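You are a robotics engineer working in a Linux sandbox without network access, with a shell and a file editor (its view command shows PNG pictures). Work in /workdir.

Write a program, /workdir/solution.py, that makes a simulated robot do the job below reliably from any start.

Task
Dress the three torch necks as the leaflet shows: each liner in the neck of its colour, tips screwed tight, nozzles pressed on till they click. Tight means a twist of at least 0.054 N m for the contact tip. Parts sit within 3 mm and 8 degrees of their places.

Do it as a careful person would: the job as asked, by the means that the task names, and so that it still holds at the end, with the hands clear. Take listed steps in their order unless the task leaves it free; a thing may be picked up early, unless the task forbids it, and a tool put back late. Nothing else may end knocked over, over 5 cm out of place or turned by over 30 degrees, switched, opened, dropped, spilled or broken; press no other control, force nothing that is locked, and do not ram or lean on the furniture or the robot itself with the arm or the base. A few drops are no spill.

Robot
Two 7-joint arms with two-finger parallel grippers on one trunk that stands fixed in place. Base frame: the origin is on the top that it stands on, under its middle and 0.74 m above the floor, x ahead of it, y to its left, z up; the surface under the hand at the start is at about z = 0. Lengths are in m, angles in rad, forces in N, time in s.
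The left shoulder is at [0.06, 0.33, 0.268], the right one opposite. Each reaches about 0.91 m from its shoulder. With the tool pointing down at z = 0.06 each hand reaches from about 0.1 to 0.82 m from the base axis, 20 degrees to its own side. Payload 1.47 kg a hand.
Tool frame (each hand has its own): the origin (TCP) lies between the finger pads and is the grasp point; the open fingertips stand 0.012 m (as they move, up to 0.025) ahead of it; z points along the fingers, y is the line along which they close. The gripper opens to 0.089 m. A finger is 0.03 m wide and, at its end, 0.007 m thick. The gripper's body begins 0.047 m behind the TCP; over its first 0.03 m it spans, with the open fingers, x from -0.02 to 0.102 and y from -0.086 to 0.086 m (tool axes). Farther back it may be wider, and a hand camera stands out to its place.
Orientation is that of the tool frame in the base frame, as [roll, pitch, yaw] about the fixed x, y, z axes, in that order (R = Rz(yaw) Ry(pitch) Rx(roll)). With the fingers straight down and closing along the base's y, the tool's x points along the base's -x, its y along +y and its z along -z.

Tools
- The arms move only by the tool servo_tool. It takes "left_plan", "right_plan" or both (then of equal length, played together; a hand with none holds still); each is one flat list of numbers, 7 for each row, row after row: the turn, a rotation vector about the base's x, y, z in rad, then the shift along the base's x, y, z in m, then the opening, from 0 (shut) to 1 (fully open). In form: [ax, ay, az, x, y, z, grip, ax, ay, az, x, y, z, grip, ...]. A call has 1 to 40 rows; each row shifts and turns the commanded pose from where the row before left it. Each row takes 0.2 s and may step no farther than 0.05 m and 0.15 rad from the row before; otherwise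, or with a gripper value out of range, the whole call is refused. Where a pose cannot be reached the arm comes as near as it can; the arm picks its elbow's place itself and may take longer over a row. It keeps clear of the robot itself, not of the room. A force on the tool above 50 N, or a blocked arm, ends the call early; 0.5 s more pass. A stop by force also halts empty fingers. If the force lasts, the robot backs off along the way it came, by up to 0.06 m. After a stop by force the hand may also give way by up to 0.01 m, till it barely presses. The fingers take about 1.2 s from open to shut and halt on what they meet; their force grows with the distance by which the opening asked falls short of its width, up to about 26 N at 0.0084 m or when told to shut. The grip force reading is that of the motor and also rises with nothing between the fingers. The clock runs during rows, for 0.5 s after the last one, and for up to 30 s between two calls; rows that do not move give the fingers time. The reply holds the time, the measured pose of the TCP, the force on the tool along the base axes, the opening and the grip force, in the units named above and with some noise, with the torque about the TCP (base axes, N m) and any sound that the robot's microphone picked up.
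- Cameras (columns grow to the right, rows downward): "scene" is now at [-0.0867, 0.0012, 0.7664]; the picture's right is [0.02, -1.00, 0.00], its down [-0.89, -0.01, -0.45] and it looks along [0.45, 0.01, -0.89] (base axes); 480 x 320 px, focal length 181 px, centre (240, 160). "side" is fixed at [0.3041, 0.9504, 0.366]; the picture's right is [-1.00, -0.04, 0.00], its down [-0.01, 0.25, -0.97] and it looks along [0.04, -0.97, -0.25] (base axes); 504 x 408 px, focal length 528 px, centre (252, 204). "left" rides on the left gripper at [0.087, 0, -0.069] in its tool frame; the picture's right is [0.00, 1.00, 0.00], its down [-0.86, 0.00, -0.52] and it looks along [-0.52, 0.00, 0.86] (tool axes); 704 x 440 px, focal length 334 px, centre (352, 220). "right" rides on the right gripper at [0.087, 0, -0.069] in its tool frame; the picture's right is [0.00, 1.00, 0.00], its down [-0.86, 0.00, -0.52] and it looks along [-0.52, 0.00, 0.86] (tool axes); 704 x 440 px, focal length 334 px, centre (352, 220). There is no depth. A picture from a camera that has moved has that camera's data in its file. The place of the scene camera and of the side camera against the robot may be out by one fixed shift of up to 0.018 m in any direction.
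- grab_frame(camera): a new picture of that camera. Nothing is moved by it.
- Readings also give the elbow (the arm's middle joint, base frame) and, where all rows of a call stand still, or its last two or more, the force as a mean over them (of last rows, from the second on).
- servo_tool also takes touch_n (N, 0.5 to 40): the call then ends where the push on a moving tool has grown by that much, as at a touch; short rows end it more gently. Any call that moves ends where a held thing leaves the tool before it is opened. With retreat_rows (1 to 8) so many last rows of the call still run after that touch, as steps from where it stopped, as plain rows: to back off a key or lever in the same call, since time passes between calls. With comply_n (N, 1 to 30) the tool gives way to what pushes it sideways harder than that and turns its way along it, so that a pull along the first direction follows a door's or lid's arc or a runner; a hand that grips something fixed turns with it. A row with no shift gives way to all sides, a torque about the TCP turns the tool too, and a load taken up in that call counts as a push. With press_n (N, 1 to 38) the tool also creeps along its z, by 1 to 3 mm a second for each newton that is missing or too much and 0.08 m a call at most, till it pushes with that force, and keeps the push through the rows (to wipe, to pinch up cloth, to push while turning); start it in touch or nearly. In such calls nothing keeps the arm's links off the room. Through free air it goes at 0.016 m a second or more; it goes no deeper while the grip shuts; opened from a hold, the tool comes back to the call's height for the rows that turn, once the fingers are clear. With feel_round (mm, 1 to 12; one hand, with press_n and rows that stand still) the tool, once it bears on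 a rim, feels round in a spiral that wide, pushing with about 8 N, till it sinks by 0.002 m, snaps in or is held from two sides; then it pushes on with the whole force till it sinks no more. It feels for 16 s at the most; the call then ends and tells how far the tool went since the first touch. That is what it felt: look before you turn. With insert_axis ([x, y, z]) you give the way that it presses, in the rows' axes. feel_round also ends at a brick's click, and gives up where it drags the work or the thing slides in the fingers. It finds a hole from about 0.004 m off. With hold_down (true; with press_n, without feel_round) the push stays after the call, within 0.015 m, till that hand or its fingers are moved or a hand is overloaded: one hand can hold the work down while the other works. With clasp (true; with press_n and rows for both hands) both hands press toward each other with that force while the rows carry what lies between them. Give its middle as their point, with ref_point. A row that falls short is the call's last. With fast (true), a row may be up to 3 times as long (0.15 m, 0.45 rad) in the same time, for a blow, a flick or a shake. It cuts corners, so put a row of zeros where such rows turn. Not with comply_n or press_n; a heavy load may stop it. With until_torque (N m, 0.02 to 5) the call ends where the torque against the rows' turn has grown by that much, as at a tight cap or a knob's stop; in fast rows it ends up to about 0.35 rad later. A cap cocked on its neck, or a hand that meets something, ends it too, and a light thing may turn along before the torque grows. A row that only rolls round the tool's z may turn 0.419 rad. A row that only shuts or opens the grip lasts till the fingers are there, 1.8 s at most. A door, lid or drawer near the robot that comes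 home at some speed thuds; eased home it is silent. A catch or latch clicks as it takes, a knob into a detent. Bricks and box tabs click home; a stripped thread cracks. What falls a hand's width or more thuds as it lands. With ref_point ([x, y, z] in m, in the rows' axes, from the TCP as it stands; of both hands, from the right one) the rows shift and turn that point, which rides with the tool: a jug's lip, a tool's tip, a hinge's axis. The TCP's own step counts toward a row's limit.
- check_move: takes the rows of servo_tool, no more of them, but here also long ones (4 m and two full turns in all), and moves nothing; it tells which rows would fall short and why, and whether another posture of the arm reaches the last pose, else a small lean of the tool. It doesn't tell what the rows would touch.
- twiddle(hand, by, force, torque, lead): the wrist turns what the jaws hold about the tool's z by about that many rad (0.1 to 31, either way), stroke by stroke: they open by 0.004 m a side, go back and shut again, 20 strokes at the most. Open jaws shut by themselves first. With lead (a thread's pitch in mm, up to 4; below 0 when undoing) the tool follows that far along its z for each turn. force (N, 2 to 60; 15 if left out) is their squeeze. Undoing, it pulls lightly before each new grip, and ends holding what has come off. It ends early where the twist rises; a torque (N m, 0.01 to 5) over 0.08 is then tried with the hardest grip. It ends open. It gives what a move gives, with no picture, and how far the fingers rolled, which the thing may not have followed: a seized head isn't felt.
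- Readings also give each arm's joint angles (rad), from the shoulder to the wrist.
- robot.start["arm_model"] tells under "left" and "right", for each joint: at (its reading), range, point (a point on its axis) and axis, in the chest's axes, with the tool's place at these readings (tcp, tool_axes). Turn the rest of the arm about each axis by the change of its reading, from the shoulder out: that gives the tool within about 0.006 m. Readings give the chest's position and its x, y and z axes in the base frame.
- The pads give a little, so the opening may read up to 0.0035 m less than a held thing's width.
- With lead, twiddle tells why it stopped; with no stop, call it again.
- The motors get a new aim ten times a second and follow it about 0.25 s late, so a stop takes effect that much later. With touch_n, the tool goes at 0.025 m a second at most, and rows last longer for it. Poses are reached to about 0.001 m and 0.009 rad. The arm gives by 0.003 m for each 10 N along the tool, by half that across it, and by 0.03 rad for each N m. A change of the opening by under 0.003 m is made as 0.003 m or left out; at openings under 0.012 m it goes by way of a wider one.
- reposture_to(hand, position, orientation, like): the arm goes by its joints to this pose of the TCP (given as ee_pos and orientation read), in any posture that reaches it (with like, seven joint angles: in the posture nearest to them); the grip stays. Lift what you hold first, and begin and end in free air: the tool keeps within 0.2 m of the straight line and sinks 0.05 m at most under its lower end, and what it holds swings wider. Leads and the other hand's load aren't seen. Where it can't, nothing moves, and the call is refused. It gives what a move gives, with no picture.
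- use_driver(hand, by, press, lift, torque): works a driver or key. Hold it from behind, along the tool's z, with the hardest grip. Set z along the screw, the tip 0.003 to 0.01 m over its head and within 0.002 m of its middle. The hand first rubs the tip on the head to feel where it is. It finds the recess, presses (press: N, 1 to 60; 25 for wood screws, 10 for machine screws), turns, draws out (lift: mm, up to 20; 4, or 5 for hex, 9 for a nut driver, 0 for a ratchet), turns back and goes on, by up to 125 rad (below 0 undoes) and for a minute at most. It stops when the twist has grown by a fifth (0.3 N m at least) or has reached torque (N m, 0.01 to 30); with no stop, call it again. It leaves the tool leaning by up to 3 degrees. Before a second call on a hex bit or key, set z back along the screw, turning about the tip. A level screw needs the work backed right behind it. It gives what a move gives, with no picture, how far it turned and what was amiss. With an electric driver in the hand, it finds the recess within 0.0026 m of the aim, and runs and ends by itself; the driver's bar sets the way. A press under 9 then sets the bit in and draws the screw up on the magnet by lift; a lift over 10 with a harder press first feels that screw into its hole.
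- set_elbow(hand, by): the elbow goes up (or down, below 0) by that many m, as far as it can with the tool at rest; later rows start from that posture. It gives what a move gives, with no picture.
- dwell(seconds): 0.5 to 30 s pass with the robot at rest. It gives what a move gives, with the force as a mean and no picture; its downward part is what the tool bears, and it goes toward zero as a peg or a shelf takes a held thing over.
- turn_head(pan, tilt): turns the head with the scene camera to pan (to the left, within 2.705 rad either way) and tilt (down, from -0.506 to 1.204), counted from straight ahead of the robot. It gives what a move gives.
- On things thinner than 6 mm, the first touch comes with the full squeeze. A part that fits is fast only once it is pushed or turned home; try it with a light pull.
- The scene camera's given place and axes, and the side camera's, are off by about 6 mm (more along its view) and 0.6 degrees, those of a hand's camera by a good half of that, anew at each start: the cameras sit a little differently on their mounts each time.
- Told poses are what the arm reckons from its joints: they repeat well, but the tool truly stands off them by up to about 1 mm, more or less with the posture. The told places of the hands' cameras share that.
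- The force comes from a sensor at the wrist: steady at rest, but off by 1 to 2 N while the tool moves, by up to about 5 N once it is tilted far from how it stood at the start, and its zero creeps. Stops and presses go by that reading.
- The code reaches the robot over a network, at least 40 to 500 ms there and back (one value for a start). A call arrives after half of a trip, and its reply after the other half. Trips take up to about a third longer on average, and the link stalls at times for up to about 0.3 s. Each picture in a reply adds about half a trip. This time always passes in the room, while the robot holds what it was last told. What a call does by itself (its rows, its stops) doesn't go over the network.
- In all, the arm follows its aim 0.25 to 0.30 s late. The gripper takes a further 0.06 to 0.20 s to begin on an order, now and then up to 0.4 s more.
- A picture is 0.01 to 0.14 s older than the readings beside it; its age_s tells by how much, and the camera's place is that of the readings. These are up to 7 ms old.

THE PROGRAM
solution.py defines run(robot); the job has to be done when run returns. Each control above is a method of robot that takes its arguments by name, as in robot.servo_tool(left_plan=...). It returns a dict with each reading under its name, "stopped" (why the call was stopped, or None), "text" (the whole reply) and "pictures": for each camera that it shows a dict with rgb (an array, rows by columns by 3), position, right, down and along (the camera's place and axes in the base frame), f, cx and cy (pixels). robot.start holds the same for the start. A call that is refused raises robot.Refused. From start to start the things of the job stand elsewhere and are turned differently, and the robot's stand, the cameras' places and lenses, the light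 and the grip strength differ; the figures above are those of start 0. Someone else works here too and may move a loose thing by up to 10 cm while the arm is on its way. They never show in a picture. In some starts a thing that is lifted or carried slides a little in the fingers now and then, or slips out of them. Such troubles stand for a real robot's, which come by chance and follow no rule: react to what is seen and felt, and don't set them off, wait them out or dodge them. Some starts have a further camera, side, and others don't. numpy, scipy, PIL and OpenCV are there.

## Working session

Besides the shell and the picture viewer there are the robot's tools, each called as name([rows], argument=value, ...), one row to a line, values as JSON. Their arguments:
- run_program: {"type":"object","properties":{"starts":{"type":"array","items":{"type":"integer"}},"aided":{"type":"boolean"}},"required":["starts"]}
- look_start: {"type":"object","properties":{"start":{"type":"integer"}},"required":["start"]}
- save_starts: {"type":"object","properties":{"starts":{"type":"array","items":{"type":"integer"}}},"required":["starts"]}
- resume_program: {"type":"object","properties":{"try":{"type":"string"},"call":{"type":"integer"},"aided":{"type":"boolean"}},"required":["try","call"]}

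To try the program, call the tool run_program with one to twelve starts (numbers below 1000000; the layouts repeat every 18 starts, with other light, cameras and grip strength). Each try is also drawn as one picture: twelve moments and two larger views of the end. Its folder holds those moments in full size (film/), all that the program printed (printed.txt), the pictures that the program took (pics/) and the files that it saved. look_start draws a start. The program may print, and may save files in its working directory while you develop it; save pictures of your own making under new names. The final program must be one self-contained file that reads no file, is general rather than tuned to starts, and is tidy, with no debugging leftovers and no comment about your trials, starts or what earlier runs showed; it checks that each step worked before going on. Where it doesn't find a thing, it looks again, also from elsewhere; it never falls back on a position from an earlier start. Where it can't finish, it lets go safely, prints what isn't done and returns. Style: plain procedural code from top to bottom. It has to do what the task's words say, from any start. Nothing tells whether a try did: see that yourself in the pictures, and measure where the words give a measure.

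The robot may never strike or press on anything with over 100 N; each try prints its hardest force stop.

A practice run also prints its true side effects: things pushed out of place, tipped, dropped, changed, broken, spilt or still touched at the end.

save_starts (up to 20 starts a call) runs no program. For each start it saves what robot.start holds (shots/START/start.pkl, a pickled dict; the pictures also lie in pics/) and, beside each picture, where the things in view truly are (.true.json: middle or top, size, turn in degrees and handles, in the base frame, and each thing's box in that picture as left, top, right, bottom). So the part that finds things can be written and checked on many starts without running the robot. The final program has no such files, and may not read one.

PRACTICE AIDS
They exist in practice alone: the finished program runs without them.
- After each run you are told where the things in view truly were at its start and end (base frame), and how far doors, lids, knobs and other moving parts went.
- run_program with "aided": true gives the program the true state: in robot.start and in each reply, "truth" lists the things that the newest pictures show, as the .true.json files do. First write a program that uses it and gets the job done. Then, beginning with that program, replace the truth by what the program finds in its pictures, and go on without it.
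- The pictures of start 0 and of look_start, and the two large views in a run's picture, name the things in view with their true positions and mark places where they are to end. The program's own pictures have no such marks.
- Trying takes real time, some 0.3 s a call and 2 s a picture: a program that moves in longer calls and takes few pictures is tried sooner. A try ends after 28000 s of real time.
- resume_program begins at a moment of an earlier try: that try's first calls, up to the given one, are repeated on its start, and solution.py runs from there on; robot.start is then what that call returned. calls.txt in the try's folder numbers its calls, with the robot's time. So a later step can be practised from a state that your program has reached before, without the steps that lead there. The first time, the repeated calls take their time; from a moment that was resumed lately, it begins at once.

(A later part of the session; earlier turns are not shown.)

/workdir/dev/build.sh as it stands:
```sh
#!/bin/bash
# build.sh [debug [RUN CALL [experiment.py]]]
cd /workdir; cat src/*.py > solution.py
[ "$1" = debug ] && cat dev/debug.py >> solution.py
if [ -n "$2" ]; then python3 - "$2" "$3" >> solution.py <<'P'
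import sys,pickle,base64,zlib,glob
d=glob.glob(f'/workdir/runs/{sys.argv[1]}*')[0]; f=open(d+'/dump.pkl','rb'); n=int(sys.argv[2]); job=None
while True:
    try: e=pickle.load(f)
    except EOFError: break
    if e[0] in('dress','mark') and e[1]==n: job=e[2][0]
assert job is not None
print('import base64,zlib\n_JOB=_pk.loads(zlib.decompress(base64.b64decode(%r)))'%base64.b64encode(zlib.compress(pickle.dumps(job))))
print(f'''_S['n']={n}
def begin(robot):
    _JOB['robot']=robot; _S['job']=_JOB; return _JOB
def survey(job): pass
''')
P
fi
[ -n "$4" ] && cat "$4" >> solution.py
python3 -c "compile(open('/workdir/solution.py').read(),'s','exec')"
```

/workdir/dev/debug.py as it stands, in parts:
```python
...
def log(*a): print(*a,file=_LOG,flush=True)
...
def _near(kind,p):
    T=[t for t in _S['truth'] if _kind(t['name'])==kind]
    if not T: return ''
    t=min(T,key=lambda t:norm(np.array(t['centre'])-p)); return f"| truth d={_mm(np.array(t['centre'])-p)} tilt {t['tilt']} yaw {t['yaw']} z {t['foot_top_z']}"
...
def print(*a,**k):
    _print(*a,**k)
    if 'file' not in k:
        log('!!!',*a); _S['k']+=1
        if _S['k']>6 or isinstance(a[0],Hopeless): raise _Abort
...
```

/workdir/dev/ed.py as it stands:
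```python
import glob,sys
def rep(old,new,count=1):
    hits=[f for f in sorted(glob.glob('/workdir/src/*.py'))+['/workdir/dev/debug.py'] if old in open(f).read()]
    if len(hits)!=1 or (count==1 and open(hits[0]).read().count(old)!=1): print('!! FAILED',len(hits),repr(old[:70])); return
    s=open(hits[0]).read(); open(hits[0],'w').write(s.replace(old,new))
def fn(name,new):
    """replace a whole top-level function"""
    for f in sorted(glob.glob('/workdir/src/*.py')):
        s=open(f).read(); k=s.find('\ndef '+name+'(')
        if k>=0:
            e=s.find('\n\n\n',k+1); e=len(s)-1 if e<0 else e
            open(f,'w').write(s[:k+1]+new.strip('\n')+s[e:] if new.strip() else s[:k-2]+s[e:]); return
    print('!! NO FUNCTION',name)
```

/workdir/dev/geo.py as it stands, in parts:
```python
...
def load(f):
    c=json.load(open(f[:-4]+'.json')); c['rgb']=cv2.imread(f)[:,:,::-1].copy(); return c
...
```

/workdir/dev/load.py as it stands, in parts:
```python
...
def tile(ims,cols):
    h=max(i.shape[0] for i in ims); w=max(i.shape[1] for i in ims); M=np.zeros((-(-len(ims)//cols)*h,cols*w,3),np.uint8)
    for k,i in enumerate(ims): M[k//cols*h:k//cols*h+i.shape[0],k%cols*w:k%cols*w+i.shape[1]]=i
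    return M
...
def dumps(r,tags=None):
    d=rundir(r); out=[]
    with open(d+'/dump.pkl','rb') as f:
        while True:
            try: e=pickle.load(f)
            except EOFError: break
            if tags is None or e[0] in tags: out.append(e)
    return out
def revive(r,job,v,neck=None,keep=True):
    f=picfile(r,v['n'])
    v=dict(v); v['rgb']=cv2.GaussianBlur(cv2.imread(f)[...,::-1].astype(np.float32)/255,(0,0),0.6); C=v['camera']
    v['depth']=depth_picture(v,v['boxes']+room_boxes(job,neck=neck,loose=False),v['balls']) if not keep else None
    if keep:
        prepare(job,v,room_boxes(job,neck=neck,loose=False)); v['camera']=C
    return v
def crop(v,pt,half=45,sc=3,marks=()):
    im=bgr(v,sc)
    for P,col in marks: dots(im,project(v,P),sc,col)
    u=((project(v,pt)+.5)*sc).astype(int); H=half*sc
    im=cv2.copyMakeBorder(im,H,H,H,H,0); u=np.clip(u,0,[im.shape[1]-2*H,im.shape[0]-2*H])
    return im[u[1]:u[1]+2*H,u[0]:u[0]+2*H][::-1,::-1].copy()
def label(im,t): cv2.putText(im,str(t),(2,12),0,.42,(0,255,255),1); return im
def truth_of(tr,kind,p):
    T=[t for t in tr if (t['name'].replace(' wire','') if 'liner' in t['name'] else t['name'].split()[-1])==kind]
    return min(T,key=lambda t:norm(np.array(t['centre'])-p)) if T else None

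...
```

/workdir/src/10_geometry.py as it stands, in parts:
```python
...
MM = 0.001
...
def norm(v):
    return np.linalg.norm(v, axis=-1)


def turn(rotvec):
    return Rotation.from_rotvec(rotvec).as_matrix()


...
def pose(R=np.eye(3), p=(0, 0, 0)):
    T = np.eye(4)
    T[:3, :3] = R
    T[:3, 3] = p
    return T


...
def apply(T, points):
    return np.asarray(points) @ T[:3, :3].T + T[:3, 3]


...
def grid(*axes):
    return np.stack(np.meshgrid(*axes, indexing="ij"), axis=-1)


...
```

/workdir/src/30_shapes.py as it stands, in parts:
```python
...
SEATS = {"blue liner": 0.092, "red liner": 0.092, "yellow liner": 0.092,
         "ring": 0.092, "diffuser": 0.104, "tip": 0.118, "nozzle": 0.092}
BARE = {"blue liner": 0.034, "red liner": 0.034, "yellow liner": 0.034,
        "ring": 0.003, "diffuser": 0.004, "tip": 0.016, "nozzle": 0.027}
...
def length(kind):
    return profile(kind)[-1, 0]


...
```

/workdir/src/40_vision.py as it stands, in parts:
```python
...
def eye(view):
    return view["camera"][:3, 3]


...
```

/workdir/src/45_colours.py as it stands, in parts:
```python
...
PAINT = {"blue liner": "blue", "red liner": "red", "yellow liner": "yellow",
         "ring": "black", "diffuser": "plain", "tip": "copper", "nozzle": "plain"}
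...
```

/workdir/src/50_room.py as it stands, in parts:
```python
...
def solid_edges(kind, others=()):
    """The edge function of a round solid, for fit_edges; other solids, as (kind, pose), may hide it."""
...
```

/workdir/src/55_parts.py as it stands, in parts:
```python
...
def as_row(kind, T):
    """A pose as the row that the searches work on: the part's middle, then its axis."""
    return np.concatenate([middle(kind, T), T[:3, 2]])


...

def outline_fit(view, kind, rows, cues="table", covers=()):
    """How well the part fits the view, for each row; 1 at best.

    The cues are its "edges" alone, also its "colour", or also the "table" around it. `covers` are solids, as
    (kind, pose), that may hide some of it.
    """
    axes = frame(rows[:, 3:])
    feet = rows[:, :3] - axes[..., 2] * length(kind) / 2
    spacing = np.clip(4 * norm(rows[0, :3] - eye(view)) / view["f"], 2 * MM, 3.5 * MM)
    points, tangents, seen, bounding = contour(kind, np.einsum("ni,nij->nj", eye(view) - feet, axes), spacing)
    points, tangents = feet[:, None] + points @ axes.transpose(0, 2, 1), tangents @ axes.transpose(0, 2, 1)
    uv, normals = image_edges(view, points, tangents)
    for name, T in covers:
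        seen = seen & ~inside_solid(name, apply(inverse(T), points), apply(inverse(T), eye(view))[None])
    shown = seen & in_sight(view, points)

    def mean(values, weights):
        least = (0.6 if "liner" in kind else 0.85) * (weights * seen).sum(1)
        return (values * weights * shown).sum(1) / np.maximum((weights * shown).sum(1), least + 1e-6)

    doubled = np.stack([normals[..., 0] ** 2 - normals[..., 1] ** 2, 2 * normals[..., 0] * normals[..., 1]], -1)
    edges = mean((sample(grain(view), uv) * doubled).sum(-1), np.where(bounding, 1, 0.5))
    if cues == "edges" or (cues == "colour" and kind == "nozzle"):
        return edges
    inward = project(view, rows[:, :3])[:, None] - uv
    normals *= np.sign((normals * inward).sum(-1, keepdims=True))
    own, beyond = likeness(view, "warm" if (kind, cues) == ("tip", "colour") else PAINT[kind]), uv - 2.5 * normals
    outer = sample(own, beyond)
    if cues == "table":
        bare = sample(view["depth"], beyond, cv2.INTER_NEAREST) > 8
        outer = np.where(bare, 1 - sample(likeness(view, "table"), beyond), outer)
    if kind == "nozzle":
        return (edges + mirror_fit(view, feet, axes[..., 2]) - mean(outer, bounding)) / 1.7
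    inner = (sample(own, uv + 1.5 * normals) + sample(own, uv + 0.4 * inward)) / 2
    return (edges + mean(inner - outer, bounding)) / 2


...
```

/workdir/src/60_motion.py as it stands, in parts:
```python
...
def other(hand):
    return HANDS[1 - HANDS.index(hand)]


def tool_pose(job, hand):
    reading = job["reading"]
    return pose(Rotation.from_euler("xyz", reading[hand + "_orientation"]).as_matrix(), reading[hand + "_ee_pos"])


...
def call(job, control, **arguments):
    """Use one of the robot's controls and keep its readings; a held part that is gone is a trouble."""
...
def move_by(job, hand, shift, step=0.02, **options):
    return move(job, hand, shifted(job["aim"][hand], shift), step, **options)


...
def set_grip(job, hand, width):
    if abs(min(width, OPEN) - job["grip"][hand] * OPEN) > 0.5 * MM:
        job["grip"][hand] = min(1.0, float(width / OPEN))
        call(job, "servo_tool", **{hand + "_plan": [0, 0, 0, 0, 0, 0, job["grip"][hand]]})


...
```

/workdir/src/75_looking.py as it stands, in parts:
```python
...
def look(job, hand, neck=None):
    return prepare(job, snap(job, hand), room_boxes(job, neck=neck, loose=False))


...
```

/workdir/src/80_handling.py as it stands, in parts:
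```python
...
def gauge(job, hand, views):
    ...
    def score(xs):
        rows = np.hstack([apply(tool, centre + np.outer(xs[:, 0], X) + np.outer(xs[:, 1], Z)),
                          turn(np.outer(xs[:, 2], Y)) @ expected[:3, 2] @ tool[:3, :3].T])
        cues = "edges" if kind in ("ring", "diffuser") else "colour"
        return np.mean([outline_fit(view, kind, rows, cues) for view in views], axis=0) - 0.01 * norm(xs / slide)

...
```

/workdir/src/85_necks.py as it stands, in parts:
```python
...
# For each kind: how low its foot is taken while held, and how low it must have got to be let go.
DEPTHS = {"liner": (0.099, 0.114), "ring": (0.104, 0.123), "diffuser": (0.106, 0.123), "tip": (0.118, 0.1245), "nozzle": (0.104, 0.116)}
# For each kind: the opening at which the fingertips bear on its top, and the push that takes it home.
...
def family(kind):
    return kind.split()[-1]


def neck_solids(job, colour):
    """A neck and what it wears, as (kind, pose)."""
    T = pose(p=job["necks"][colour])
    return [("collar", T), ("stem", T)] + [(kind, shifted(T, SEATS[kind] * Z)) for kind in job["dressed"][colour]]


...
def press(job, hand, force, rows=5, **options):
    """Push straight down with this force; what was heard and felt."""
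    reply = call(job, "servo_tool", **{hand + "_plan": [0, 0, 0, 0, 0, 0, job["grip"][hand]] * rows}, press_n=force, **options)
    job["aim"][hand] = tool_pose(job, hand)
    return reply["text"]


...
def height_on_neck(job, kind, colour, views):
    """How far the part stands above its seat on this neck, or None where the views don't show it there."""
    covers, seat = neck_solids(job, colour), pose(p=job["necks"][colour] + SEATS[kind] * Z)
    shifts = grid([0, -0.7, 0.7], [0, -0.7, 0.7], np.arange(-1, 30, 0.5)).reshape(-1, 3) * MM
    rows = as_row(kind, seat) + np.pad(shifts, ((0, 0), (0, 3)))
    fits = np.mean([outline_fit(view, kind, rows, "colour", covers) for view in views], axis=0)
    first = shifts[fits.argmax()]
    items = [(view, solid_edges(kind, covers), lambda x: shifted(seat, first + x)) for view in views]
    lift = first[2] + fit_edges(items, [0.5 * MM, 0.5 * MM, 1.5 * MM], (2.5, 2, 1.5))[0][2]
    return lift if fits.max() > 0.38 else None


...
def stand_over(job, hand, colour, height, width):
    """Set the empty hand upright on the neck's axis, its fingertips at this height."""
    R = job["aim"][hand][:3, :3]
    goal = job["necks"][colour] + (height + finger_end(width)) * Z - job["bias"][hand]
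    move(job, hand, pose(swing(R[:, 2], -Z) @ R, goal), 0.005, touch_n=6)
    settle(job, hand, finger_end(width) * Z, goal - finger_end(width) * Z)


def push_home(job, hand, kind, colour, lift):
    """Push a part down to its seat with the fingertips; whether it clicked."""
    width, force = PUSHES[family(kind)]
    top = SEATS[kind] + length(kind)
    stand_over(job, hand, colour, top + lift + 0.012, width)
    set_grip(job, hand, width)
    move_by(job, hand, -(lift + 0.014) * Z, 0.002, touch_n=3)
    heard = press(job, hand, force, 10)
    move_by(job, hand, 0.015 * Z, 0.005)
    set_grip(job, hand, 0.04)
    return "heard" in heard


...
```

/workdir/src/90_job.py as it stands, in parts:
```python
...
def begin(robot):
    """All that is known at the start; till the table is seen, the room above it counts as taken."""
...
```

```bash
cd /workdir; cat > dev/lg.sh <<'E'
#!/bin/bash
# lg.sh run [from-pattern] : condensed log
f=$(ls -d /workdir/runs/$1* | head -1)/log.txt
sed 's/  */ /g; s/array//g; s/ Tz [-0-9.]*//' $f | awk -v p="${2:-.}" '$0~p{f=1} f' | grep -vE ' pic |^(left|right)_|^chest|^head' | cut -c1-${3:-220}
E
chmod +x dev/lg.sh; dev/lg.sh 012 | grep -vE ' (repos|servo) ' | head -70; dev/lg.sh 012 '===== nozzle' | awk '/set_on/{f=1} f' | head -70
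```

```text
===== diffuser yellow after call 456 cpu 0 wall 202
pick diffuser
 plan diffuser [294. -13.] ('fit', 'left', 3.1, 'tilt 35')
 part nozzle [200.6 -79.9 12.8] yaw -165 rise 0.00 seen 0.42 fit 0.96 | truth d=[-0.6 1.9 0.2] tilt 90 yaw -165.0 z [0.0, 0.026]
 part diffuser [292.6 -16.3 7. ] yaw 0 rise 1.00 seen 0.88 fit 0.97 | truth d=[ 1.4 1.3 -0. ] tilt 0 yaw 66.0 z [0.0, 0.014]
 part nozzle [258.3 -15.4 12.8] yaw -1 rise 0.00 seen 0.34 fit 0.13 | truth d=[-58.3 -62.6 0.2] tilt 90 yaw -165.0 z [0.0, 0.026]
 part ring [195.6 -53.5 11.5] yaw 60 rise 0.00 seen 0.22 fit 0.02 | truth d=[144.4 4.5 86.5] tilt 0 yaw -129.0 z [0.092, 0.104]
 plan diffuser [293. -16.] ('fit', 'left', 2.8, 'tilt 35')
bring_to_neck left diffuser yellow
set_on left yellow
 gauge fit 0.43 in tool [12.7 -0.1 30.4] [-0.624 -0.001 -0.782] moved [-0.3 -0.1 0.2] foot [ 342.1 -133.1 162.8] [ 0.063 -0.012 0.998] bias {'l': ([0.7, 1.3, 0.8]), 'r': ([ 0.2, 0. , -0. ])} | truth d=[-0.5 -0.8 -0.8] ti
 gauge fit 0.40 in tool [12.5 -0.1 30.3] [-0.624 -0.001 -0.782] moved [-0.2 0. -0.1] foot [ 340.4 -134.2 147. ] [-0. 0.002 1. ] bias {'l': ([0.7, 1.6, 1.1]), 'r': ([0.1, 0.4, 0.1])} | truth d=[-0.4 -0.8 -1. ] tilt 4 yaw 
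 lowered to [ 340.6 -134.6 117.5] | truth d=[-0.6 -0.4 5.5] tilt 3 yaw 57.0 z [0.115, 0.131]
finish left diffuser yellow
 lift None | truth d=[-0.7 -0.6 0. ] tilt 0 yaw 58.0 z [0.104, 0.118]
!!! the diffuser isn't to be seen on the yellow neck
bring_to_neck right diffuser yellow
finish right diffuser yellow
 lift -0.8 | truth d=[-0.7 -0.6 0. ] tilt 0 yaw 58.0 z [0.104, 0.118]
===== tip red after call 493 cpu 7 wall 259
pick tip
 plan tip [ 217. -150.] ('pass', 'right', 2.7, 'tilt 0')
 plan tip [ 437. -365.] ('pass', 'right', 2.3, 'tilt 0')
 part tip [ 217. -152.2 6.8] yaw -91 rise 0.00 seen 0.74 fit 0.98 | truth d=[ 0. 0.2 -0.8] tilt 91 yaw -91.0 z [0.0, 0.013]
 part nozzle [200.4 -77.2 12.8] yaw -164 rise 0.00 seen 0.74 fit 0.98 | truth d=[-0.4 -0.8 0.2] tilt 90 yaw -165.0 z [0.0, 0.026]
 plan tip [ 217. -152.] ('pass', 'right', 2.6, 'tilt 0')
pass_over right
 gauge fit 0.31 in tool [-1.3 -0.1 17.8] [-0.999 0.001 0.048] moved [ 1.6 -0.1 -2.2] foot [241.2 45.2 87.5] [0.001 0.73 0.684] bias {'l': ([-0.9, -0.5, -0.2]), 'r': ([1. , 0.5, 0.4])} | truth d=[-1.2 1.2 -1.2] tilt 45 ya
bring_to_neck left tip red
 526 reposture_to REFUSED it found no way there; nothing moved
set_on left red
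 gauge fit 0.28 in tool [-0.4 0. 41.2] [ 0.007 -0.003 -1. ] moved [-1. 0. -0.7] foot [342.3 -48.6 163.1] [-0.005 -0. 1. ] bias {'l': ([0.3, 0.8, 0.5]), 'r': ([ 1. , 0.4, -0.6])} | truth d=[-1.2 -0.4 -0.7] tilt 1 yaw -77.
 gauge fit 0.28 in tool [-0.3 0. 41.1] [ 0.01 -0.005 -1. ] moved [ 0.1 0. -0.1] foot [341.2 -49.1 147. ] [-0.008 -0.003 1. ] bias {'l': ([0.7, 0.7, 0.3]), 'r': ([ 0.9, 0.5, -0.6])} | truth d=[-1. 0.2 -0.6] tilt 1 yaw -77
 lowered to [341.2 -49.6 121.6] | truth d=[-1.2 -0.4 18.4] tilt 0 yaw -78.0 z [0.121, 0.158]
finish left tip red
 lift 2.0 | truth d=[-1. -0.7 3.4] tilt 0 yaw -78.0 z [0.121, 0.158]
screw_tight left red 0.0020033482549951854
 550 twidd l 1124.9 [340.3 -50.3 157.4] F [0.4, 0.1, 0.0] w 0.0196 {'torque': 0.09} e [-0.6 -0.8 -3.7] [ -3. 3. 324.] ['fingers rolled: 19.303', 'strokes: 8', 'stopped: the twist at the wrist rose to the torque asked for
 lift -0.5 | truth d=[-1. -0.7 0.4] tilt 0 yaw -78.0 z [0.118, 0.155]
===== tip yellow after call 554 cpu 15 wall 423
pick tip
 plan tip [ 437. -365.] ('pass', 'right', 2.1, 'tilt 0')
 part tip [ 436.7 -366.6 6.8] yaw 69 rise 0.00 seen 0.75 fit 0.83 | truth d=[-0.7 -0.4 -0.8] tilt 91 yaw 69.0 z [0.0, 0.013]
 part diffuser [ 333.5 -232.5 7. ] yaw 0 rise 1.00 seen 0.36 fit 0.14 | truth d=[ 6.5 97.5 104. ] tilt 0 yaw 58.0 z [0.104, 0.118]
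 plan tip [ 437. -367.] ('pass', 'right', 1.9, 'tilt 0')
pass_over right
 gauge fit 0.33 in tool [-1.6 -0.1 17.7] [-0.999 0.002 0.043] moved [ 1.6 -0.1 -1.9] foot [241. 44.8 85.7] [0. 0.729 0.685] bias {'l': ([0.3, 0.8, 0.3]), 'r': ([ 0.9, 0.3, -1.1])} | truth d=[-1. 1.7 0.6] tilt 45 yaw -90.
bring_to_neck left tip yellow
 586 reposture_to REFUSED it found no way there; nothing moved
set_on left yellow
 gauge fit 0.26 in tool [-0.1 -0. 40.5] [-0.003 -0.003 -1. ] moved [-0.2 -0. -1. ] foot [ 341.1 -133.2 163.5] [ 0.007 -0.001 1. ] bias {'l': ([0.5, 1.3, 0.5]), 'r': ([ 0.5, -0.3, -0.2])} | truth d=[-0.2 -0.8 -0.1] tilt 1
 gauge fit 0.24 in tool [-0.7 -0.1 40.8] [ 0.005 -0.003 -1. ] moved [-0.6 -0. 0.3] foot [ 341.2 -133.8 147.2] [-0.009 -0.004 1. ] bias {'l': ([0.6, 1.1, 0.9]), 'r': ([ 0.8, -0.3, -0.8])} | truth d=[-1. -0.1 -0.8] tilt 1 
 lowered to [ 341.4 -134.2 122. ] | truth d=[-1.4 -0.8 18. ] tilt 0 yaw -76.0 z [0.121, 0.158]
finish left tip yellow
 lift 2.0 | truth d=[-0.7 -0.6 3.4] tilt 0 yaw -77.0 z [0.121, 0.158]
screw_tight left yellow 0.0020071472180829882
 610 twidd l 1292.0 [ 340. -135.7 157.3] F [0.0, 0.1, -0.4] w 0.0192 {'torque': 0.09} e [ 0. -0.3 -2.7] [ 11. -0. -886.] ['fingers rolled: 16.581', 'strokes: 6']
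 611 twidd l 1316.7 [ 340.3 -135.2 157.7] F [-0.2, 0.2, 0.0] w 0.0196 {'torque': 0.09} e [0.3 0.5 0.4] [ -12. -20. 1281.] ['fingers rolled: 2.618', 'strokes: 3', 'stopped: the twist at the wrist rose to the torque asked 
 lift -0.8 | truth d=[-0.7 -0.6 0.4] tilt 0 yaw -75.0 z [0.118, 0.155]
===== nozzle blue after call 615 cpu 22 wall 613
pick nozzle
 plan nozzle [200. -77.] ('pass', 'left', 2.6, 'tilt 0')
 plan nozzle [ 229. -257.] ('pass', 'left', 2.2, 'tilt 0')
 plan nozzle [ 356. -244.] ('pass', 'left', 2.1, 'tilt 0')
 part nozzle [ 354.8 -245.9 12.8] yaw 15 rise 0.00 seen 0.78 fit 0.98 | truth d=[1.2 0.9 0.2] tilt 90 yaw 12.0 z [0.0, 0.026]
 part ring [ 322.6 -252.8 11.5] yaw 15 rise 0.00 seen 0.25 fit 0.05 | truth d=[ 17.4 117.8 86.5] tilt 0 yaw -58.0 z [0.092, 0.104]
 plan nozzle [ 355. -246.] ('pass', 'left', 2.1, 'tilt 0')
pass_over left
 gauge fit 0.39 in tool [ 7.9 -0.1 12.8] [-1. -0.003 -0.004] moved [ 0.3 -0.1 -1.7] foot [278.2 169.8 82.5] [-0.272 -0.64 0.718] bias {'l': ([0.6, 1.2, 0.5]), 'r': ([ 1. , -0.2, -0.9])} | truth d=[-0.9 -2.5 -0.9] tilt 44
bring_to_neck right nozzle blue
set_on right blue
 gauge fit 0.39 in tool [-0.4 0.1 52. ] [ 0.041 -0.002 -0.999] moved [-1.3 0.1 -0.1] foot [343.6 36.4 175.4] [-0.039 0.001 0.999] bias {'l': ([-0.7, 0.2, -0.3]), 'r': ([1.3, 0.2, 0.4])} | truth d=[-0.6 -0.4 -0.3] tilt 0 
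 653 servo r 1395.0 [341.9 35.1 211.8] F [-0.7, 0.4, -0.6] w 0.0256 {'touch_n': 5} e [ 0.7 -0.2 0.1] [ 4. 1. -2.] 
 gauge fit 0.36 in tool [-0.6 0.1 52.2] [ 0.036 -0.003 -0.999] moved [-0.2 -0. 0.3] foot [341.5 35.8 160. ] [ 0.006 -0.005 1. ] bias {'l': ([-0.7, 0.3, -0.3]), 'r': ([1.2, 0.4, 0.5])} | truth d=[-1.7 -0.7 -0. ] tilt 3 ya
 657 servo r 1398.5 [341.7 35.3 212. ] F [-0.6, 0.3, -0.7] w 0.0256 {'touch_n': 5} e [0.8 0.2 0. ] [ 5. 6. -2.] 
 658 servo r 1406.3 [341.7 35.1 164. ] F [-0.6, 0.3, -1.0] w 0.0256 {'touch_n': 3} e [0.8 0. 8.3] [ 4. -3. -2.] ['stopped in row 34 (right hand): the force on the tool changed by as much as was asked; the commanded pose 
 lowered to [341.8 35.8 112.2] | truth d=[-1.8 -0.8 27.8] tilt 1 yaw 86.0 z [0.113, 0.167]
 659 servo r 1408.3 [341.4 35.1 161.3] F [-2.2, -1.8, 4.6] w 0.0256 {'press_n': 6} e [ 0.5 0. -2.7] [ 2. -1. -2.] 
 660 servo r 1410.1 [341.4 35.1 161.2] F [-0.7, 0.3, -0.1] w 0.038 e [ 0. 0. -0.1] [ 2. -0. -0.] 
finish right nozzle blue
 661 servo r 1411.9 [340.6 34.7 204. ] F [-0.6, 0.1, -0.3] w 0.038 e [-0.8 -0.4 -2.1] [ 3. -0. 2.] 
 lift 17.9 | truth d=[-0.8 -0.6 18. ] tilt 1 yaw 86.0 z [0.11, 0.164]
push_home right nozzle blue 0.017941200774307206
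 664 servo r 1415.2 [339.6 35. 200.2] F [-0.7, 0.1, -0.4] w 0.038 {'touch_n': 6} e [ 0.4 -0.2 0. ] [-2. 0. 2.] 
 665 servo r 1416.8 [339.4 35.2 200.3] F [-0.7, 0.2, -0.2] w 0.0149 e [0.2 0. 0.1] [-2. -2. 2.] 
 666 servo r 1419.5 [340. 36.1 189.3] F [-0.6, -0.1, 0.4] w 0.0149 {'touch_n': 3} e [ 0.8 0.9 21.1] [-2. 0. 2.] ['stopped in row 8 (right hand): the force on the tool changed by as much as was asked; the commanded pose n
 667 servo r 1422.5 [340.9 38.2 183.2] F [-6.8, -6.4, 30.0] w 0.0159 {'press_n': 30} e [ 1.7 3. -6.1] [ 3. -7. 2.] ['heard: snap']
 668 servo r 1424.2 [340.1 36.8 183.6] F [-0.8, 0.1, 5.5] w 0.0149 e [ -0.8 -1.4 -14.6] [-4. 7. -0.] 
 669 servo r 1426.2 [340. 36.9 183.7] F [-0.4, 0.2, -0.2] w 0.04 e [-0.1 0.1 0.1] [-4. 7. -0.] 
 670 servo r 1427.6 [339.4 35.3 203. ] F [-0.7, 0.4, -0.2] w 0.04 e [-0.7 -1.5 -2.9] [-4. 7. -0.] 
 lift 11.9 | truth d=[-0.8 -0.6 12. ] tilt 1 yaw 86.0 z [0.104, 0.159]
push_home right nozzle blue 0.011919685919139765
 673 servo r 1431.0 [339.5 35.4 194.5] F [-0.7, 0.2, 0.0] w 0.04 {'touch_n': 6} e [0.2 0.3 0.2] [-8. 8. 0.] 
 674 servo r 1432.6 [339.4 35.4 194.5] F [-0.7, 0.2, 0.0] w 0.0149 e [0.1 0.3 0.2] [-8. 8. 0.] 
 675 servo r 1435.2 [339.8 35.7 183.6] F [-0.6, 0.3, 0.3] w 0.0149 {'touch_n': 3} e [ 0.5 0.6 15.3] [-8. 8. 0.] ['stopped in row 8 (right hand): the force on the tool changed by as much as was asked; the commanded pose n
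 676 servo r 1438.2 [341.4 37.7 183.3] F [-6.8, -7.6, 30.2] w 0.0164 {'press_n': 30} e [ 2.1 2.6 -0.3] [-3. 2. -2.] 
 677 servo r 1439.8 [340.3 36.3 183.4] F [-1.2, -0.3, 5.3] w 0.0152 e [ -1.1 -1.4 -14.9] [-2. 3. 0.] 
 678 servo r 1442.0 [340.3 36.2 183.4] F [-0.7, 0.3, -0.1] w 0.04 e [ 0. -0.1 0. ] [-2. 7. 0.] 
 679 servo r 1443.5 [339.4 35.4 202.7] F [-0.8, 0.4, -0.5] w 0.04 e [-0.9 -0.9 -3.3] [-3. 5. 0.] 
 lift 11.9 | truth d=[ 0.2 -0.6 12. ] tilt 1 yaw 86.0 z [0.104, 0.159]
push_home right nozzle blue 0.011862176749965255
 682 servo r 1446.8 [339.2 35. 193.7] F [-0.6, 0.0, -0.3] w 0.04 {'touch_n': 6} e [-0.2 -0.5 -0.8] [-8. 10. 0.] 
 683 servo r 1448.4 [339.4 35. 194.1] F [-0.5, 0.2, -0.1] w 0.014 e [ 0. -0.5 -0.4] [ 2. 9. -0.] 
 684 servo r 1451.0 [339.4 35.6 183.7] F [-0.8, 0.0, 0.6] w 0.014 {'touch_n': 3} e [ 0. 0.1 15.1] [ 2. 11. -0.] ['stopped in row 8 (right hand): the force on the tool changed by as much as was asked; the commanded pose n
 685 servo r 1454.0 [340.7 37.7 183.2] F [-7.0, -7.8, 30.2] w 0.0152 {'press_n': 30} e [ 1.3 2.2 -0.5] [-2. 0. -0.] 
 686 servo r 1455.6 [339.7 36.4 183.3] F [-1.5, 0.9, 5.3] w 0.014 e [ -1. -1.3 -14.9] [ 3. 4. -0.] 
 687 servo r 1457.8 [339.7 36.6 183.4] F [-0.7, 0.0, -0.4] w 0.04 e [0. 0.2 0.1] [ 3. 4. -0.] 
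 688 servo r 1459.2 [338.8 34.7 202.4] F [-0.8, 0.3, -0.4] w 0.04 e [-0.9 -1.7 -3.5] [ 3. 2. -0.] 
 lift 11.8 | truth d=[-0.8 -0.6 12. ] tilt 1 yaw 86.0 z [0.104, 0.158]
push_home right nozzle blue 0.011803831775800761
 691 servo r 1462.5 [339.6 35.4 194.7] F [-0.7, 0.4, -0.3] w 0.04 {'touch_n': 6} e [0.3 0.5 0.5] [ 2. 2. -0.] 
 692 servo r 1464.4 [339.5 35.2 194.5] F [-0.6, 0.3, -0.2] w 0.0149 e [0.2 0.3 0.3] [ 2. 4. -0.] 
 693 servo r 1467.0 [339.7 35.3 183.3] F [-0.8, 0.0, 0.4] w 0.0149 {'touch_n': 3} e [ 0.4 0.4 14.9] [ 2. 4. -0.] ['stopped in row 8 (right hand): the force on the tool changed by as much as was asked; the commanded pose 
 694 servo r 1470.0 [341.3 37.5 183.3] F [-6.9, -7.6, 30.2] w 0.0164 {'press_n': 30} e [ 2. 2.6 -0. ] [ 3. -4. 0.] 
 695 servo r 1471.5 [340.7 36.2 183.5] F [-1.4, 0.4, 5.3] w 0.0149 e [ -0.6 -1.3 -14.8] [ 1. 8. -0.] 
 696 servo r 1473.8 [340.6 36. 183.5] F [-0.8, 0.3, -0.1] w 0.04 e [-0.1 -0.2 0. ] [ 1. 8. -0.] 
!!! the nozzle doesn't go home on the blue neck
cpu 31 wall 760
```

```bash
cd /workdir; cat > /tmp/a.py <<'E'
exec(open('/workdir/dev/load.py').read())
r='012_start12'; ims=[]
D=dumps(r,['height'])
for tag,n,(job,kind,colour,views),tr in [D[0],D[1],D[-1]]:
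    views=[revive(r,job,v,neck=colour) for v in views]
    seat=pose(p=job['necks'][colour]+(.104 if kind=='nozzle' else SEATS[kind])*Z)
    print(n,kind,[outline_fit(v,kind,as_row(kind,seat)[None],'colour',neck_solids(job,colour)).round(2) for v in views],[outline_fit(v,kind,as_row(kind,seat)[None],'edges',neck_solids(job,colour)).round(2) for v in views])
    for v in views:
        p,_=solid_edges(kind,neck_solids(job,colour))(v,seat); half=int(.05*v['f']/norm(eye(v)-seat[:3,3])); sc=max(1,round(180/half))
        ims+=[label(cv2.resize(crop(v,seat[:3,3]+.02*Z,half,sc,[(apply(seat,p),(0,255,0))]),(360,360),interpolation=cv2.INTER_AREA),n)]
im=cv2.imread('/workdir/start0/pics/000_right.png'); print(im.shape)
ims+=[cv2.resize(im[130:420,380:670][::-1,::-1],(360,360))]
im=cv2.imread('/workdir/start0/pics/000_right.png')
ims+=[cv2.resize(im[130:420,180:470][::-1,::-1],(360,360))]
cv2.imwrite('v/a.png',tile(ims,4))
E
OMP_NUM_THREADS=1 python3 /tmp/a.py
```

```text
483 diffuser [array([0.07]), array([0.54])] [array([0.3]), array([0.58])]
493 diffuser [array([0.36]), array([0.44])] [array([0.51]), array([0.73])]
690 nozzle [array([0.54]), array([0.51])] [array([0.54]), array([0.51])]
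(440, 704, 3)
```

View /workdir/v/a.png

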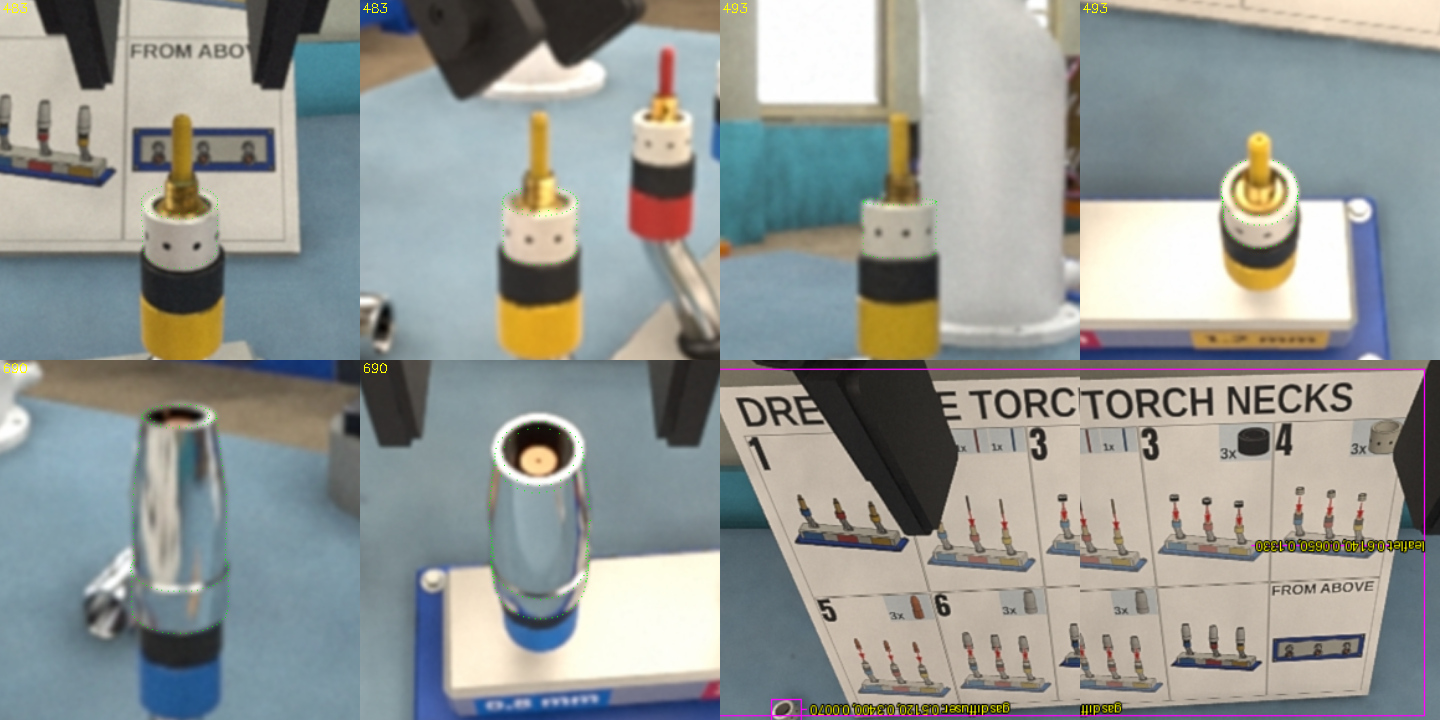

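```bash
cd /workdir; cat > /tmp/e.py <<'E'
exec(open('/workdir/dev/ed.py').read())
rep('"tip": 0.118, "nozzle": 0.092}','"tip": 0.118, "nozzle": 0.104}')
rep('"nozzle": (0.104, 0.116)','"nozzle": (0.108, 0.116)')
E
python3 /tmp/e.py; cat > dev/hb.py <<'E'
exec(open('/workdir/dev/load.py').read())
NEXT={'liner':'ring','ring':'diffuser','diffuser':'tip','tip':'nozzle'}
def scores(job,kind,colour,views):
    covers, seat = neck_solids(job, colour), pose(p=job["necks"][colour] + SEATS[kind] * Z)
    shifts = grid([0, -0.7, 0.7], [0, -0.7, 0.7], np.arange(-1, 30, 0.5)).reshape(-1, 3) * MM
    rows = as_row(kind, seat) + np.pad(shifts, ((0, 0), (0, 3)))
    o=[]
    for cues in('edges','colour'):
        f=np.mean([outline_fit(v,kind,rows,cues,covers) for v in views],0); o+=[f.max(),shifts[f.argmax(),2]*1000]
    return o
R={}
for r in sys.argv[1:]:
  for tag,n,(job,kind,colour,views),tr in dumps(r,['height']):
    t=truth_of(tr,kind,job['necks'][colour]+.11*Z)
    if t is None or norm(np.array(t['centre'][:2])-job['necks'][colour][:2])>.003: continue
    views=[revive(r,job,v,neck=colour) for v in views]
    lift=t['foot_top_z'][0]*1000-SEATS[kind]*1000
    R.setdefault((family(kind),'present'),[]).append(np.array(scores(job,kind,colour,views))-[0,lift,0,lift])
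    if family(kind) in NEXT and lift<1:
        job['dressed'][colour].append(kind); k=NEXT[family(kind)]
        R.setdefault((k,'absent'),[]).append(scores(job,k,colour,views))
for k in sorted(R):
    v=np.array(R[k]); print(k,len(v),'min',v.min(0).round(2),'max',v.max(0).round(2))
E
OMP_NUM_THREADS=1 python3 dev/hb.py 009_start20 009_start3 010_start12 010_start3 011 012
```

```text
('diffuser', 'absent') 10 min [ 0.16  0.    0.05 -1.  ] max [ 0.24  0.    0.18 -0.5 ]
('diffuser', 'present') 8 min [ 0.49 -0.5   0.35 -1.  ] max [0.77 0.   0.68 0.  ]
('liner', 'present') 14 min [ 0.59 -1.    0.69 -1.  ] max [0.72 1.   0.8  1.  ]
('nozzle', 'absent') 4 min [ 0.05 -1.    0.05 -1.  ] max [0.08 2.5  0.08 2.5 ]
('nozzle', 'present') 4 min [0.49 0.   0.49 0.  ] max [0.53 0.5  0.53 0.5 ]
('ring', 'absent') 14 min [ 0.17 -1.    0.09 -1.  ] max [0.26 0.   0.17 0.  ]
('ring', 'present') 12 min [  0.61   0.     0.62 -10.  ] max [0.76 0.5  0.73 0.5 ]
('tip', 'absent') 6 min [-0.01  0.    0.01  0.  ] max [ 0.18 29.5   0.17 29.5 ]
('tip', 'present') 9 min [ 0.42 -2.    0.49 -3.  ] max [0.61 0.   0.57 0.  ]
```

```bash
cd /workdir; cat > /tmp/e.py <<'E'
exec(open('/workdir/dev/ed.py').read())
rep('''def outline_fit(view, kind, rows, cues="table", covers=()):
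    """How well the part fits the view, for each row; 1 at best.

    The cues are its "edges" alone, also its "colour", or also the "table" around it. `covers` are solids, as
    (kind, pose), that may hide some of it.
    """''','''def outline_fit(view, kind, rows, on_table=True, covers=()):
    """How well the part's edges, its colour and the table around it fit the view, for each row; 1 at best.

    `covers` are solids, as (kind, pose), that may hide some of it.
    """''')
rep('''    if cues == "edges" or (cues == "colour" and kind == "nozzle"):''','''    if not on_table and kind in ("ring", "diffuser", "nozzle"):''')
rep('''"warm" if (kind, cues) == ("tip", "colour") else PAINT[kind]''','''"warm" if kind == "tip" and not on_table else PAINT[kind]''')
rep('''    if cues == "table":
        bare''','''    if on_table:
        bare''')
rep('''outline_fit(view, kind, rows, "colour", covers)''','''outline_fit(view, kind, rows, False, covers)''')
rep('''        cues = "edges" if kind in ("ring", "diffuser") else "colour"
''','')
rep('''outline_fit(view, kind, rows, cues)''','''outline_fit(view, kind, rows, False)''')
rep('fits.max() > 0.38','fits.max() > 0.35')
rep('''    heard = press(job, hand, force, 10)
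    move_by(job, hand, 0.015 * Z, 0.005)''','''    heard = press(job, hand, force, 10)
    move_by(job, hand, 0.03 * Z, 0.008)''')
rep('''return "heard" in heard''','''return "heard" in heard''')
E
python3 /tmp/e.py; sed -i "s/for cues in('edges','colour')/for cues in(False,False)/" dev/hb.py
cat > dev/x2.py <<'E'
def steps(job,hand,colour,sign,n,d):
    stand_over(job, hand, colour, SEATS["tip"] + length("tip") + 5 * MM, 0.012)
    stand_over(job, hand, colour, SEATS["tip"] + BARE["tip"], 0.012)
    set_grip(job,hand,0)
    for k in range(n):
        A=job['aim'][hand]; A=pose(turn(-sign*d*Z)@A[:3,:3],A[:3,3]); job['aim'][hand]=A
        r=job['reading']=job['robot'].servo_tool(**{hand+'_plan':[0,0,-sign*d,0,0,0,0]+[0]*21})
        if k%4==3: look(job,other(hand))
        log('T',k,r[hand+'_ft_torque'],r[hand+'_gripper_force'],_near('tip',job['necks'][colour]+.137*Z))
    set_grip(job,hand,.024)
def _run(robot):
    job=begin(robot); hand='left'; c='yellow'
    set_grip(job,hand,.024)
    steps(job,hand,c,-1,12,.04)
    for tq in(.09,):
        r=call(job,'twiddle',hand=hand,by=6,lead=1.0,torque=tq); job['aim'][hand]=tool_pose(job,hand); log(r['text'])
        look(job,other(hand)); log(_near('tip',job['necks'][c]+.137*Z))
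    set_grip(job,hand,.024)
    steps(job,hand,c,1,16,.04)
    for tq in(.15,.3):
        r=call(job,'twiddle',hand=hand,by=3,lead=1.0,torque=tq); job['aim'][hand]=tool_pose(job,hand)
        look(job,other(hand)); log(_near('tip',job['necks'][c]+.137*Z))
E
dev/build.sh debug 012_start12 615 dev/x2.py
```

```text
(no output)
```

resume_program(try="012_start12", call=615, aided=true)

```text
start 12: the program ran to its end; ended at 1406 s after 54 calls; force stops 0; side effects: none; picture: runs/013_start12/film.png
truly, at the start (base frame, m): blue wire liner middle [0.405, 0.2, 0.029], turned -90.0 degrees; insulator ring middle [0.26, 0.32, 0.006], turned 167.0 degrees; gas diffuser middle [0.434, 0.304, 0.007], turned 118.0 degrees; red wire liner middle [0.405, 0.15, 0.029], turned -90.0 degrees; insulator ring middle [0.483, 0.273, 0.006], turned -75.0 degrees; gas diffuser middle [0.457, -0.105, 0.007], turned -70.0 degrees; yellow wire liner middle [0.405, 0.25, 0.029], turned -90.0 degrees; insulator ring middle [0.445, 0.068, 0.006], turned -165.0 degrees; gas diffuser middle [0.294, -0.015, 0.007], turned 66.0 degrees; plated nozzle middle [0.229, -0.258, 0.013], turned 143.0 degrees; contact tip middle [0.436, -0.367, 0.006], turned 69.0 degrees; plated nozzle middle [0.2, -0.078, 0.013], turned -165.0 degrees; contact tip middle [0.447, -0.153, 0.006], turned -121.0 degrees; plated nozzle middle [0.356, -0.245, 0.013], turned 12.0 degrees; leaflet middle [0.616, -0.042, 0.133], turned -100.0 degrees
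truly, at the end (base frame, m): insulator ring middle [0.34, -0.135, 0.098], turned -58.0 degrees; gas diffuser middle [0.34, 0.035, 0.111], turned -100.0 degrees; red wire liner middle [0.34, -0.049, 0.117], turned -108.0 degrees; insulator ring middle [0.34, -0.049, 0.098], turned -129.0 degrees; gas diffuser middle [0.34, -0.05, 0.111], turned 39.0 degrees; yellow wire liner middle [0.34, -0.135, 0.117], turned -132.0 degrees; insulator ring middle [0.34, 0.035, 0.098], turned 137.0 degrees; gas diffuser middle [0.34, -0.135, 0.111], turned 58.0 degrees; plated nozzle middle [0.229, -0.258, 0.013], turned 143.0 degrees; contact tip middle [0.351, 0.057, 0.041], turned -106.0 degrees; plated nozzle middle [0.2, -0.078, 0.013], turned -165.0 degrees; contact tip middle [0.34, 0.035, 0.137], turned -79.0 degrees; plated nozzle middle [0.356, -0.245, 0.013], turned 12.0 degrees; leaflet middle [0.616, -0.042, 0.133], turned -100.0 degrees
```

```bash
cd /workdir && ls && wc -l src/*.py && cat dev/build.sh && cat dev/lg.sh && cat dev/x2.py && ls runs* tries* 2>/dev/null | head -30
```

```text
__pycache__
dev
pics
runs
shots
solution.py
src
start0
v
  139 src/10_geometry.py
  126 src/20_arms.py
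   96 src/30_shapes.py
  155 src/40_vision.py
   60 src/45_colours.py
  107 src/50_room.py
  146 src/55_parts.py
  258 src/60_motion.py
   88 src/70_grasps.py
  202 src/75_looking.py
  238 src/80_handling.py
  179 src/85_necks.py
   88 src/90_job.py
 1882 total
#!/bin/bash
# build.sh [debug [RUN CALL [experiment.py]]]
cd /workdir; cat src/*.py > solution.py
[ "$1" = debug ] && cat dev/debug.py >> solution.py
if [ -n "$2" ]; then python3 - "$2" "$3" >> solution.py <<'P'
import sys,pickle,base64,zlib,glob
d=glob.glob(f'/workdir/runs/{sys.argv[1]}*')[0]; f=open(d+'/dump.pkl','rb'); n=int(sys.argv[2]); job=None
while True:
    try: e=pickle.load(f)
    except EOFError: break
    if e[0] in('dress','mark') and e[1]==n: job=e[2][0]
assert job is not None
print('import base64,zlib\n_JOB=_pk.loads(zlib.decompress(base64.b64decode(%r)))'%base64.b64encode(zlib.compress(pickle.dumps(job))))
print(f'''_S['n']={n}
def begin(robot):
    _JOB['robot']=robot; _S['job']=_JOB; return _JOB
def survey(job): pass
''')
P
fi
[ -n "$4" ] && cat "$4" >> solution.py
python3 -c "compile(open('/workdir/solution.py').read(),'s','exec')"
#!/bin/bash
# lg.sh run [from-pattern] : condensed log
f=$(ls -d /workdir/runs/$1* | head -1)/log.txt
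sed 's/  */ /g; s/array//g; s/ Tz [-0-9.]*//' $f | awk -v p="${2:-.}" '$0~p{f=1} f' | grep -vE ' pic |^(left|right)_|^chest|^head' | cut -c1-${3:-220}
def steps(job,hand,colour,sign,n,d):
    stand_over(job, hand, colour, SEATS["tip"] + length("tip") + 5 * MM, 0.012)
    stand_over(job, hand, colour, SEATS["tip"] + BARE["tip"], 0.012)
    set_grip(job,hand,0)
    for k in range(n):
        A=job['aim'][hand]; A=pose(turn(-sign*d*Z)@A[:3,:3],A[:3,3]); job['aim'][hand]=A
        r=job['reading']=job['robot'].servo_tool(**{hand+'_plan':[0,0,-sign*d,0,0,0,0]+[0]*21})
        if k%4==3: look(job,other(hand))
        log('T',k,r[hand+'_ft_torque'],r[hand+'_gripper_force'],_near('tip',job['necks'][colour]+.137*Z))
    set_grip(job,hand,.024)
def _run(robot):
    job=begin(robot); hand='left'; c='yellow'
    set_grip(job,hand,.024)
    steps(job,hand,c,-1,12,.04)
    for tq in(.09,):
        r=call(job,'twiddle',hand=hand,by=6,lead=1.0,torque=tq); job['aim'][hand]=tool_pose(job,hand); log(r['text'])
        look(job,other(hand)); log(_near('tip',job['necks'][c]+.137*Z))
    set_grip(job,hand,.024)
    steps(job,hand,c,1,16,.04)
    for tq in(.15,.3):
        r=call(job,'twiddle',hand=hand,by=3,lead=1.0,torque=tq); job['aim'][hand]=tool_pose(job,hand)
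        look(job,other(hand)); log(_near('tip',job['necks'][c]+.137*Z))
runs:
002_start0
003_start0
003_start3
004_start0
005_start18
006_start18
007_start0
007_start20
007_start29
007_start31
007_start33
008_start3
009_start20
009_start3
010_start12
010_start3
010_start5
011_start12
012_start12
013_start12
```

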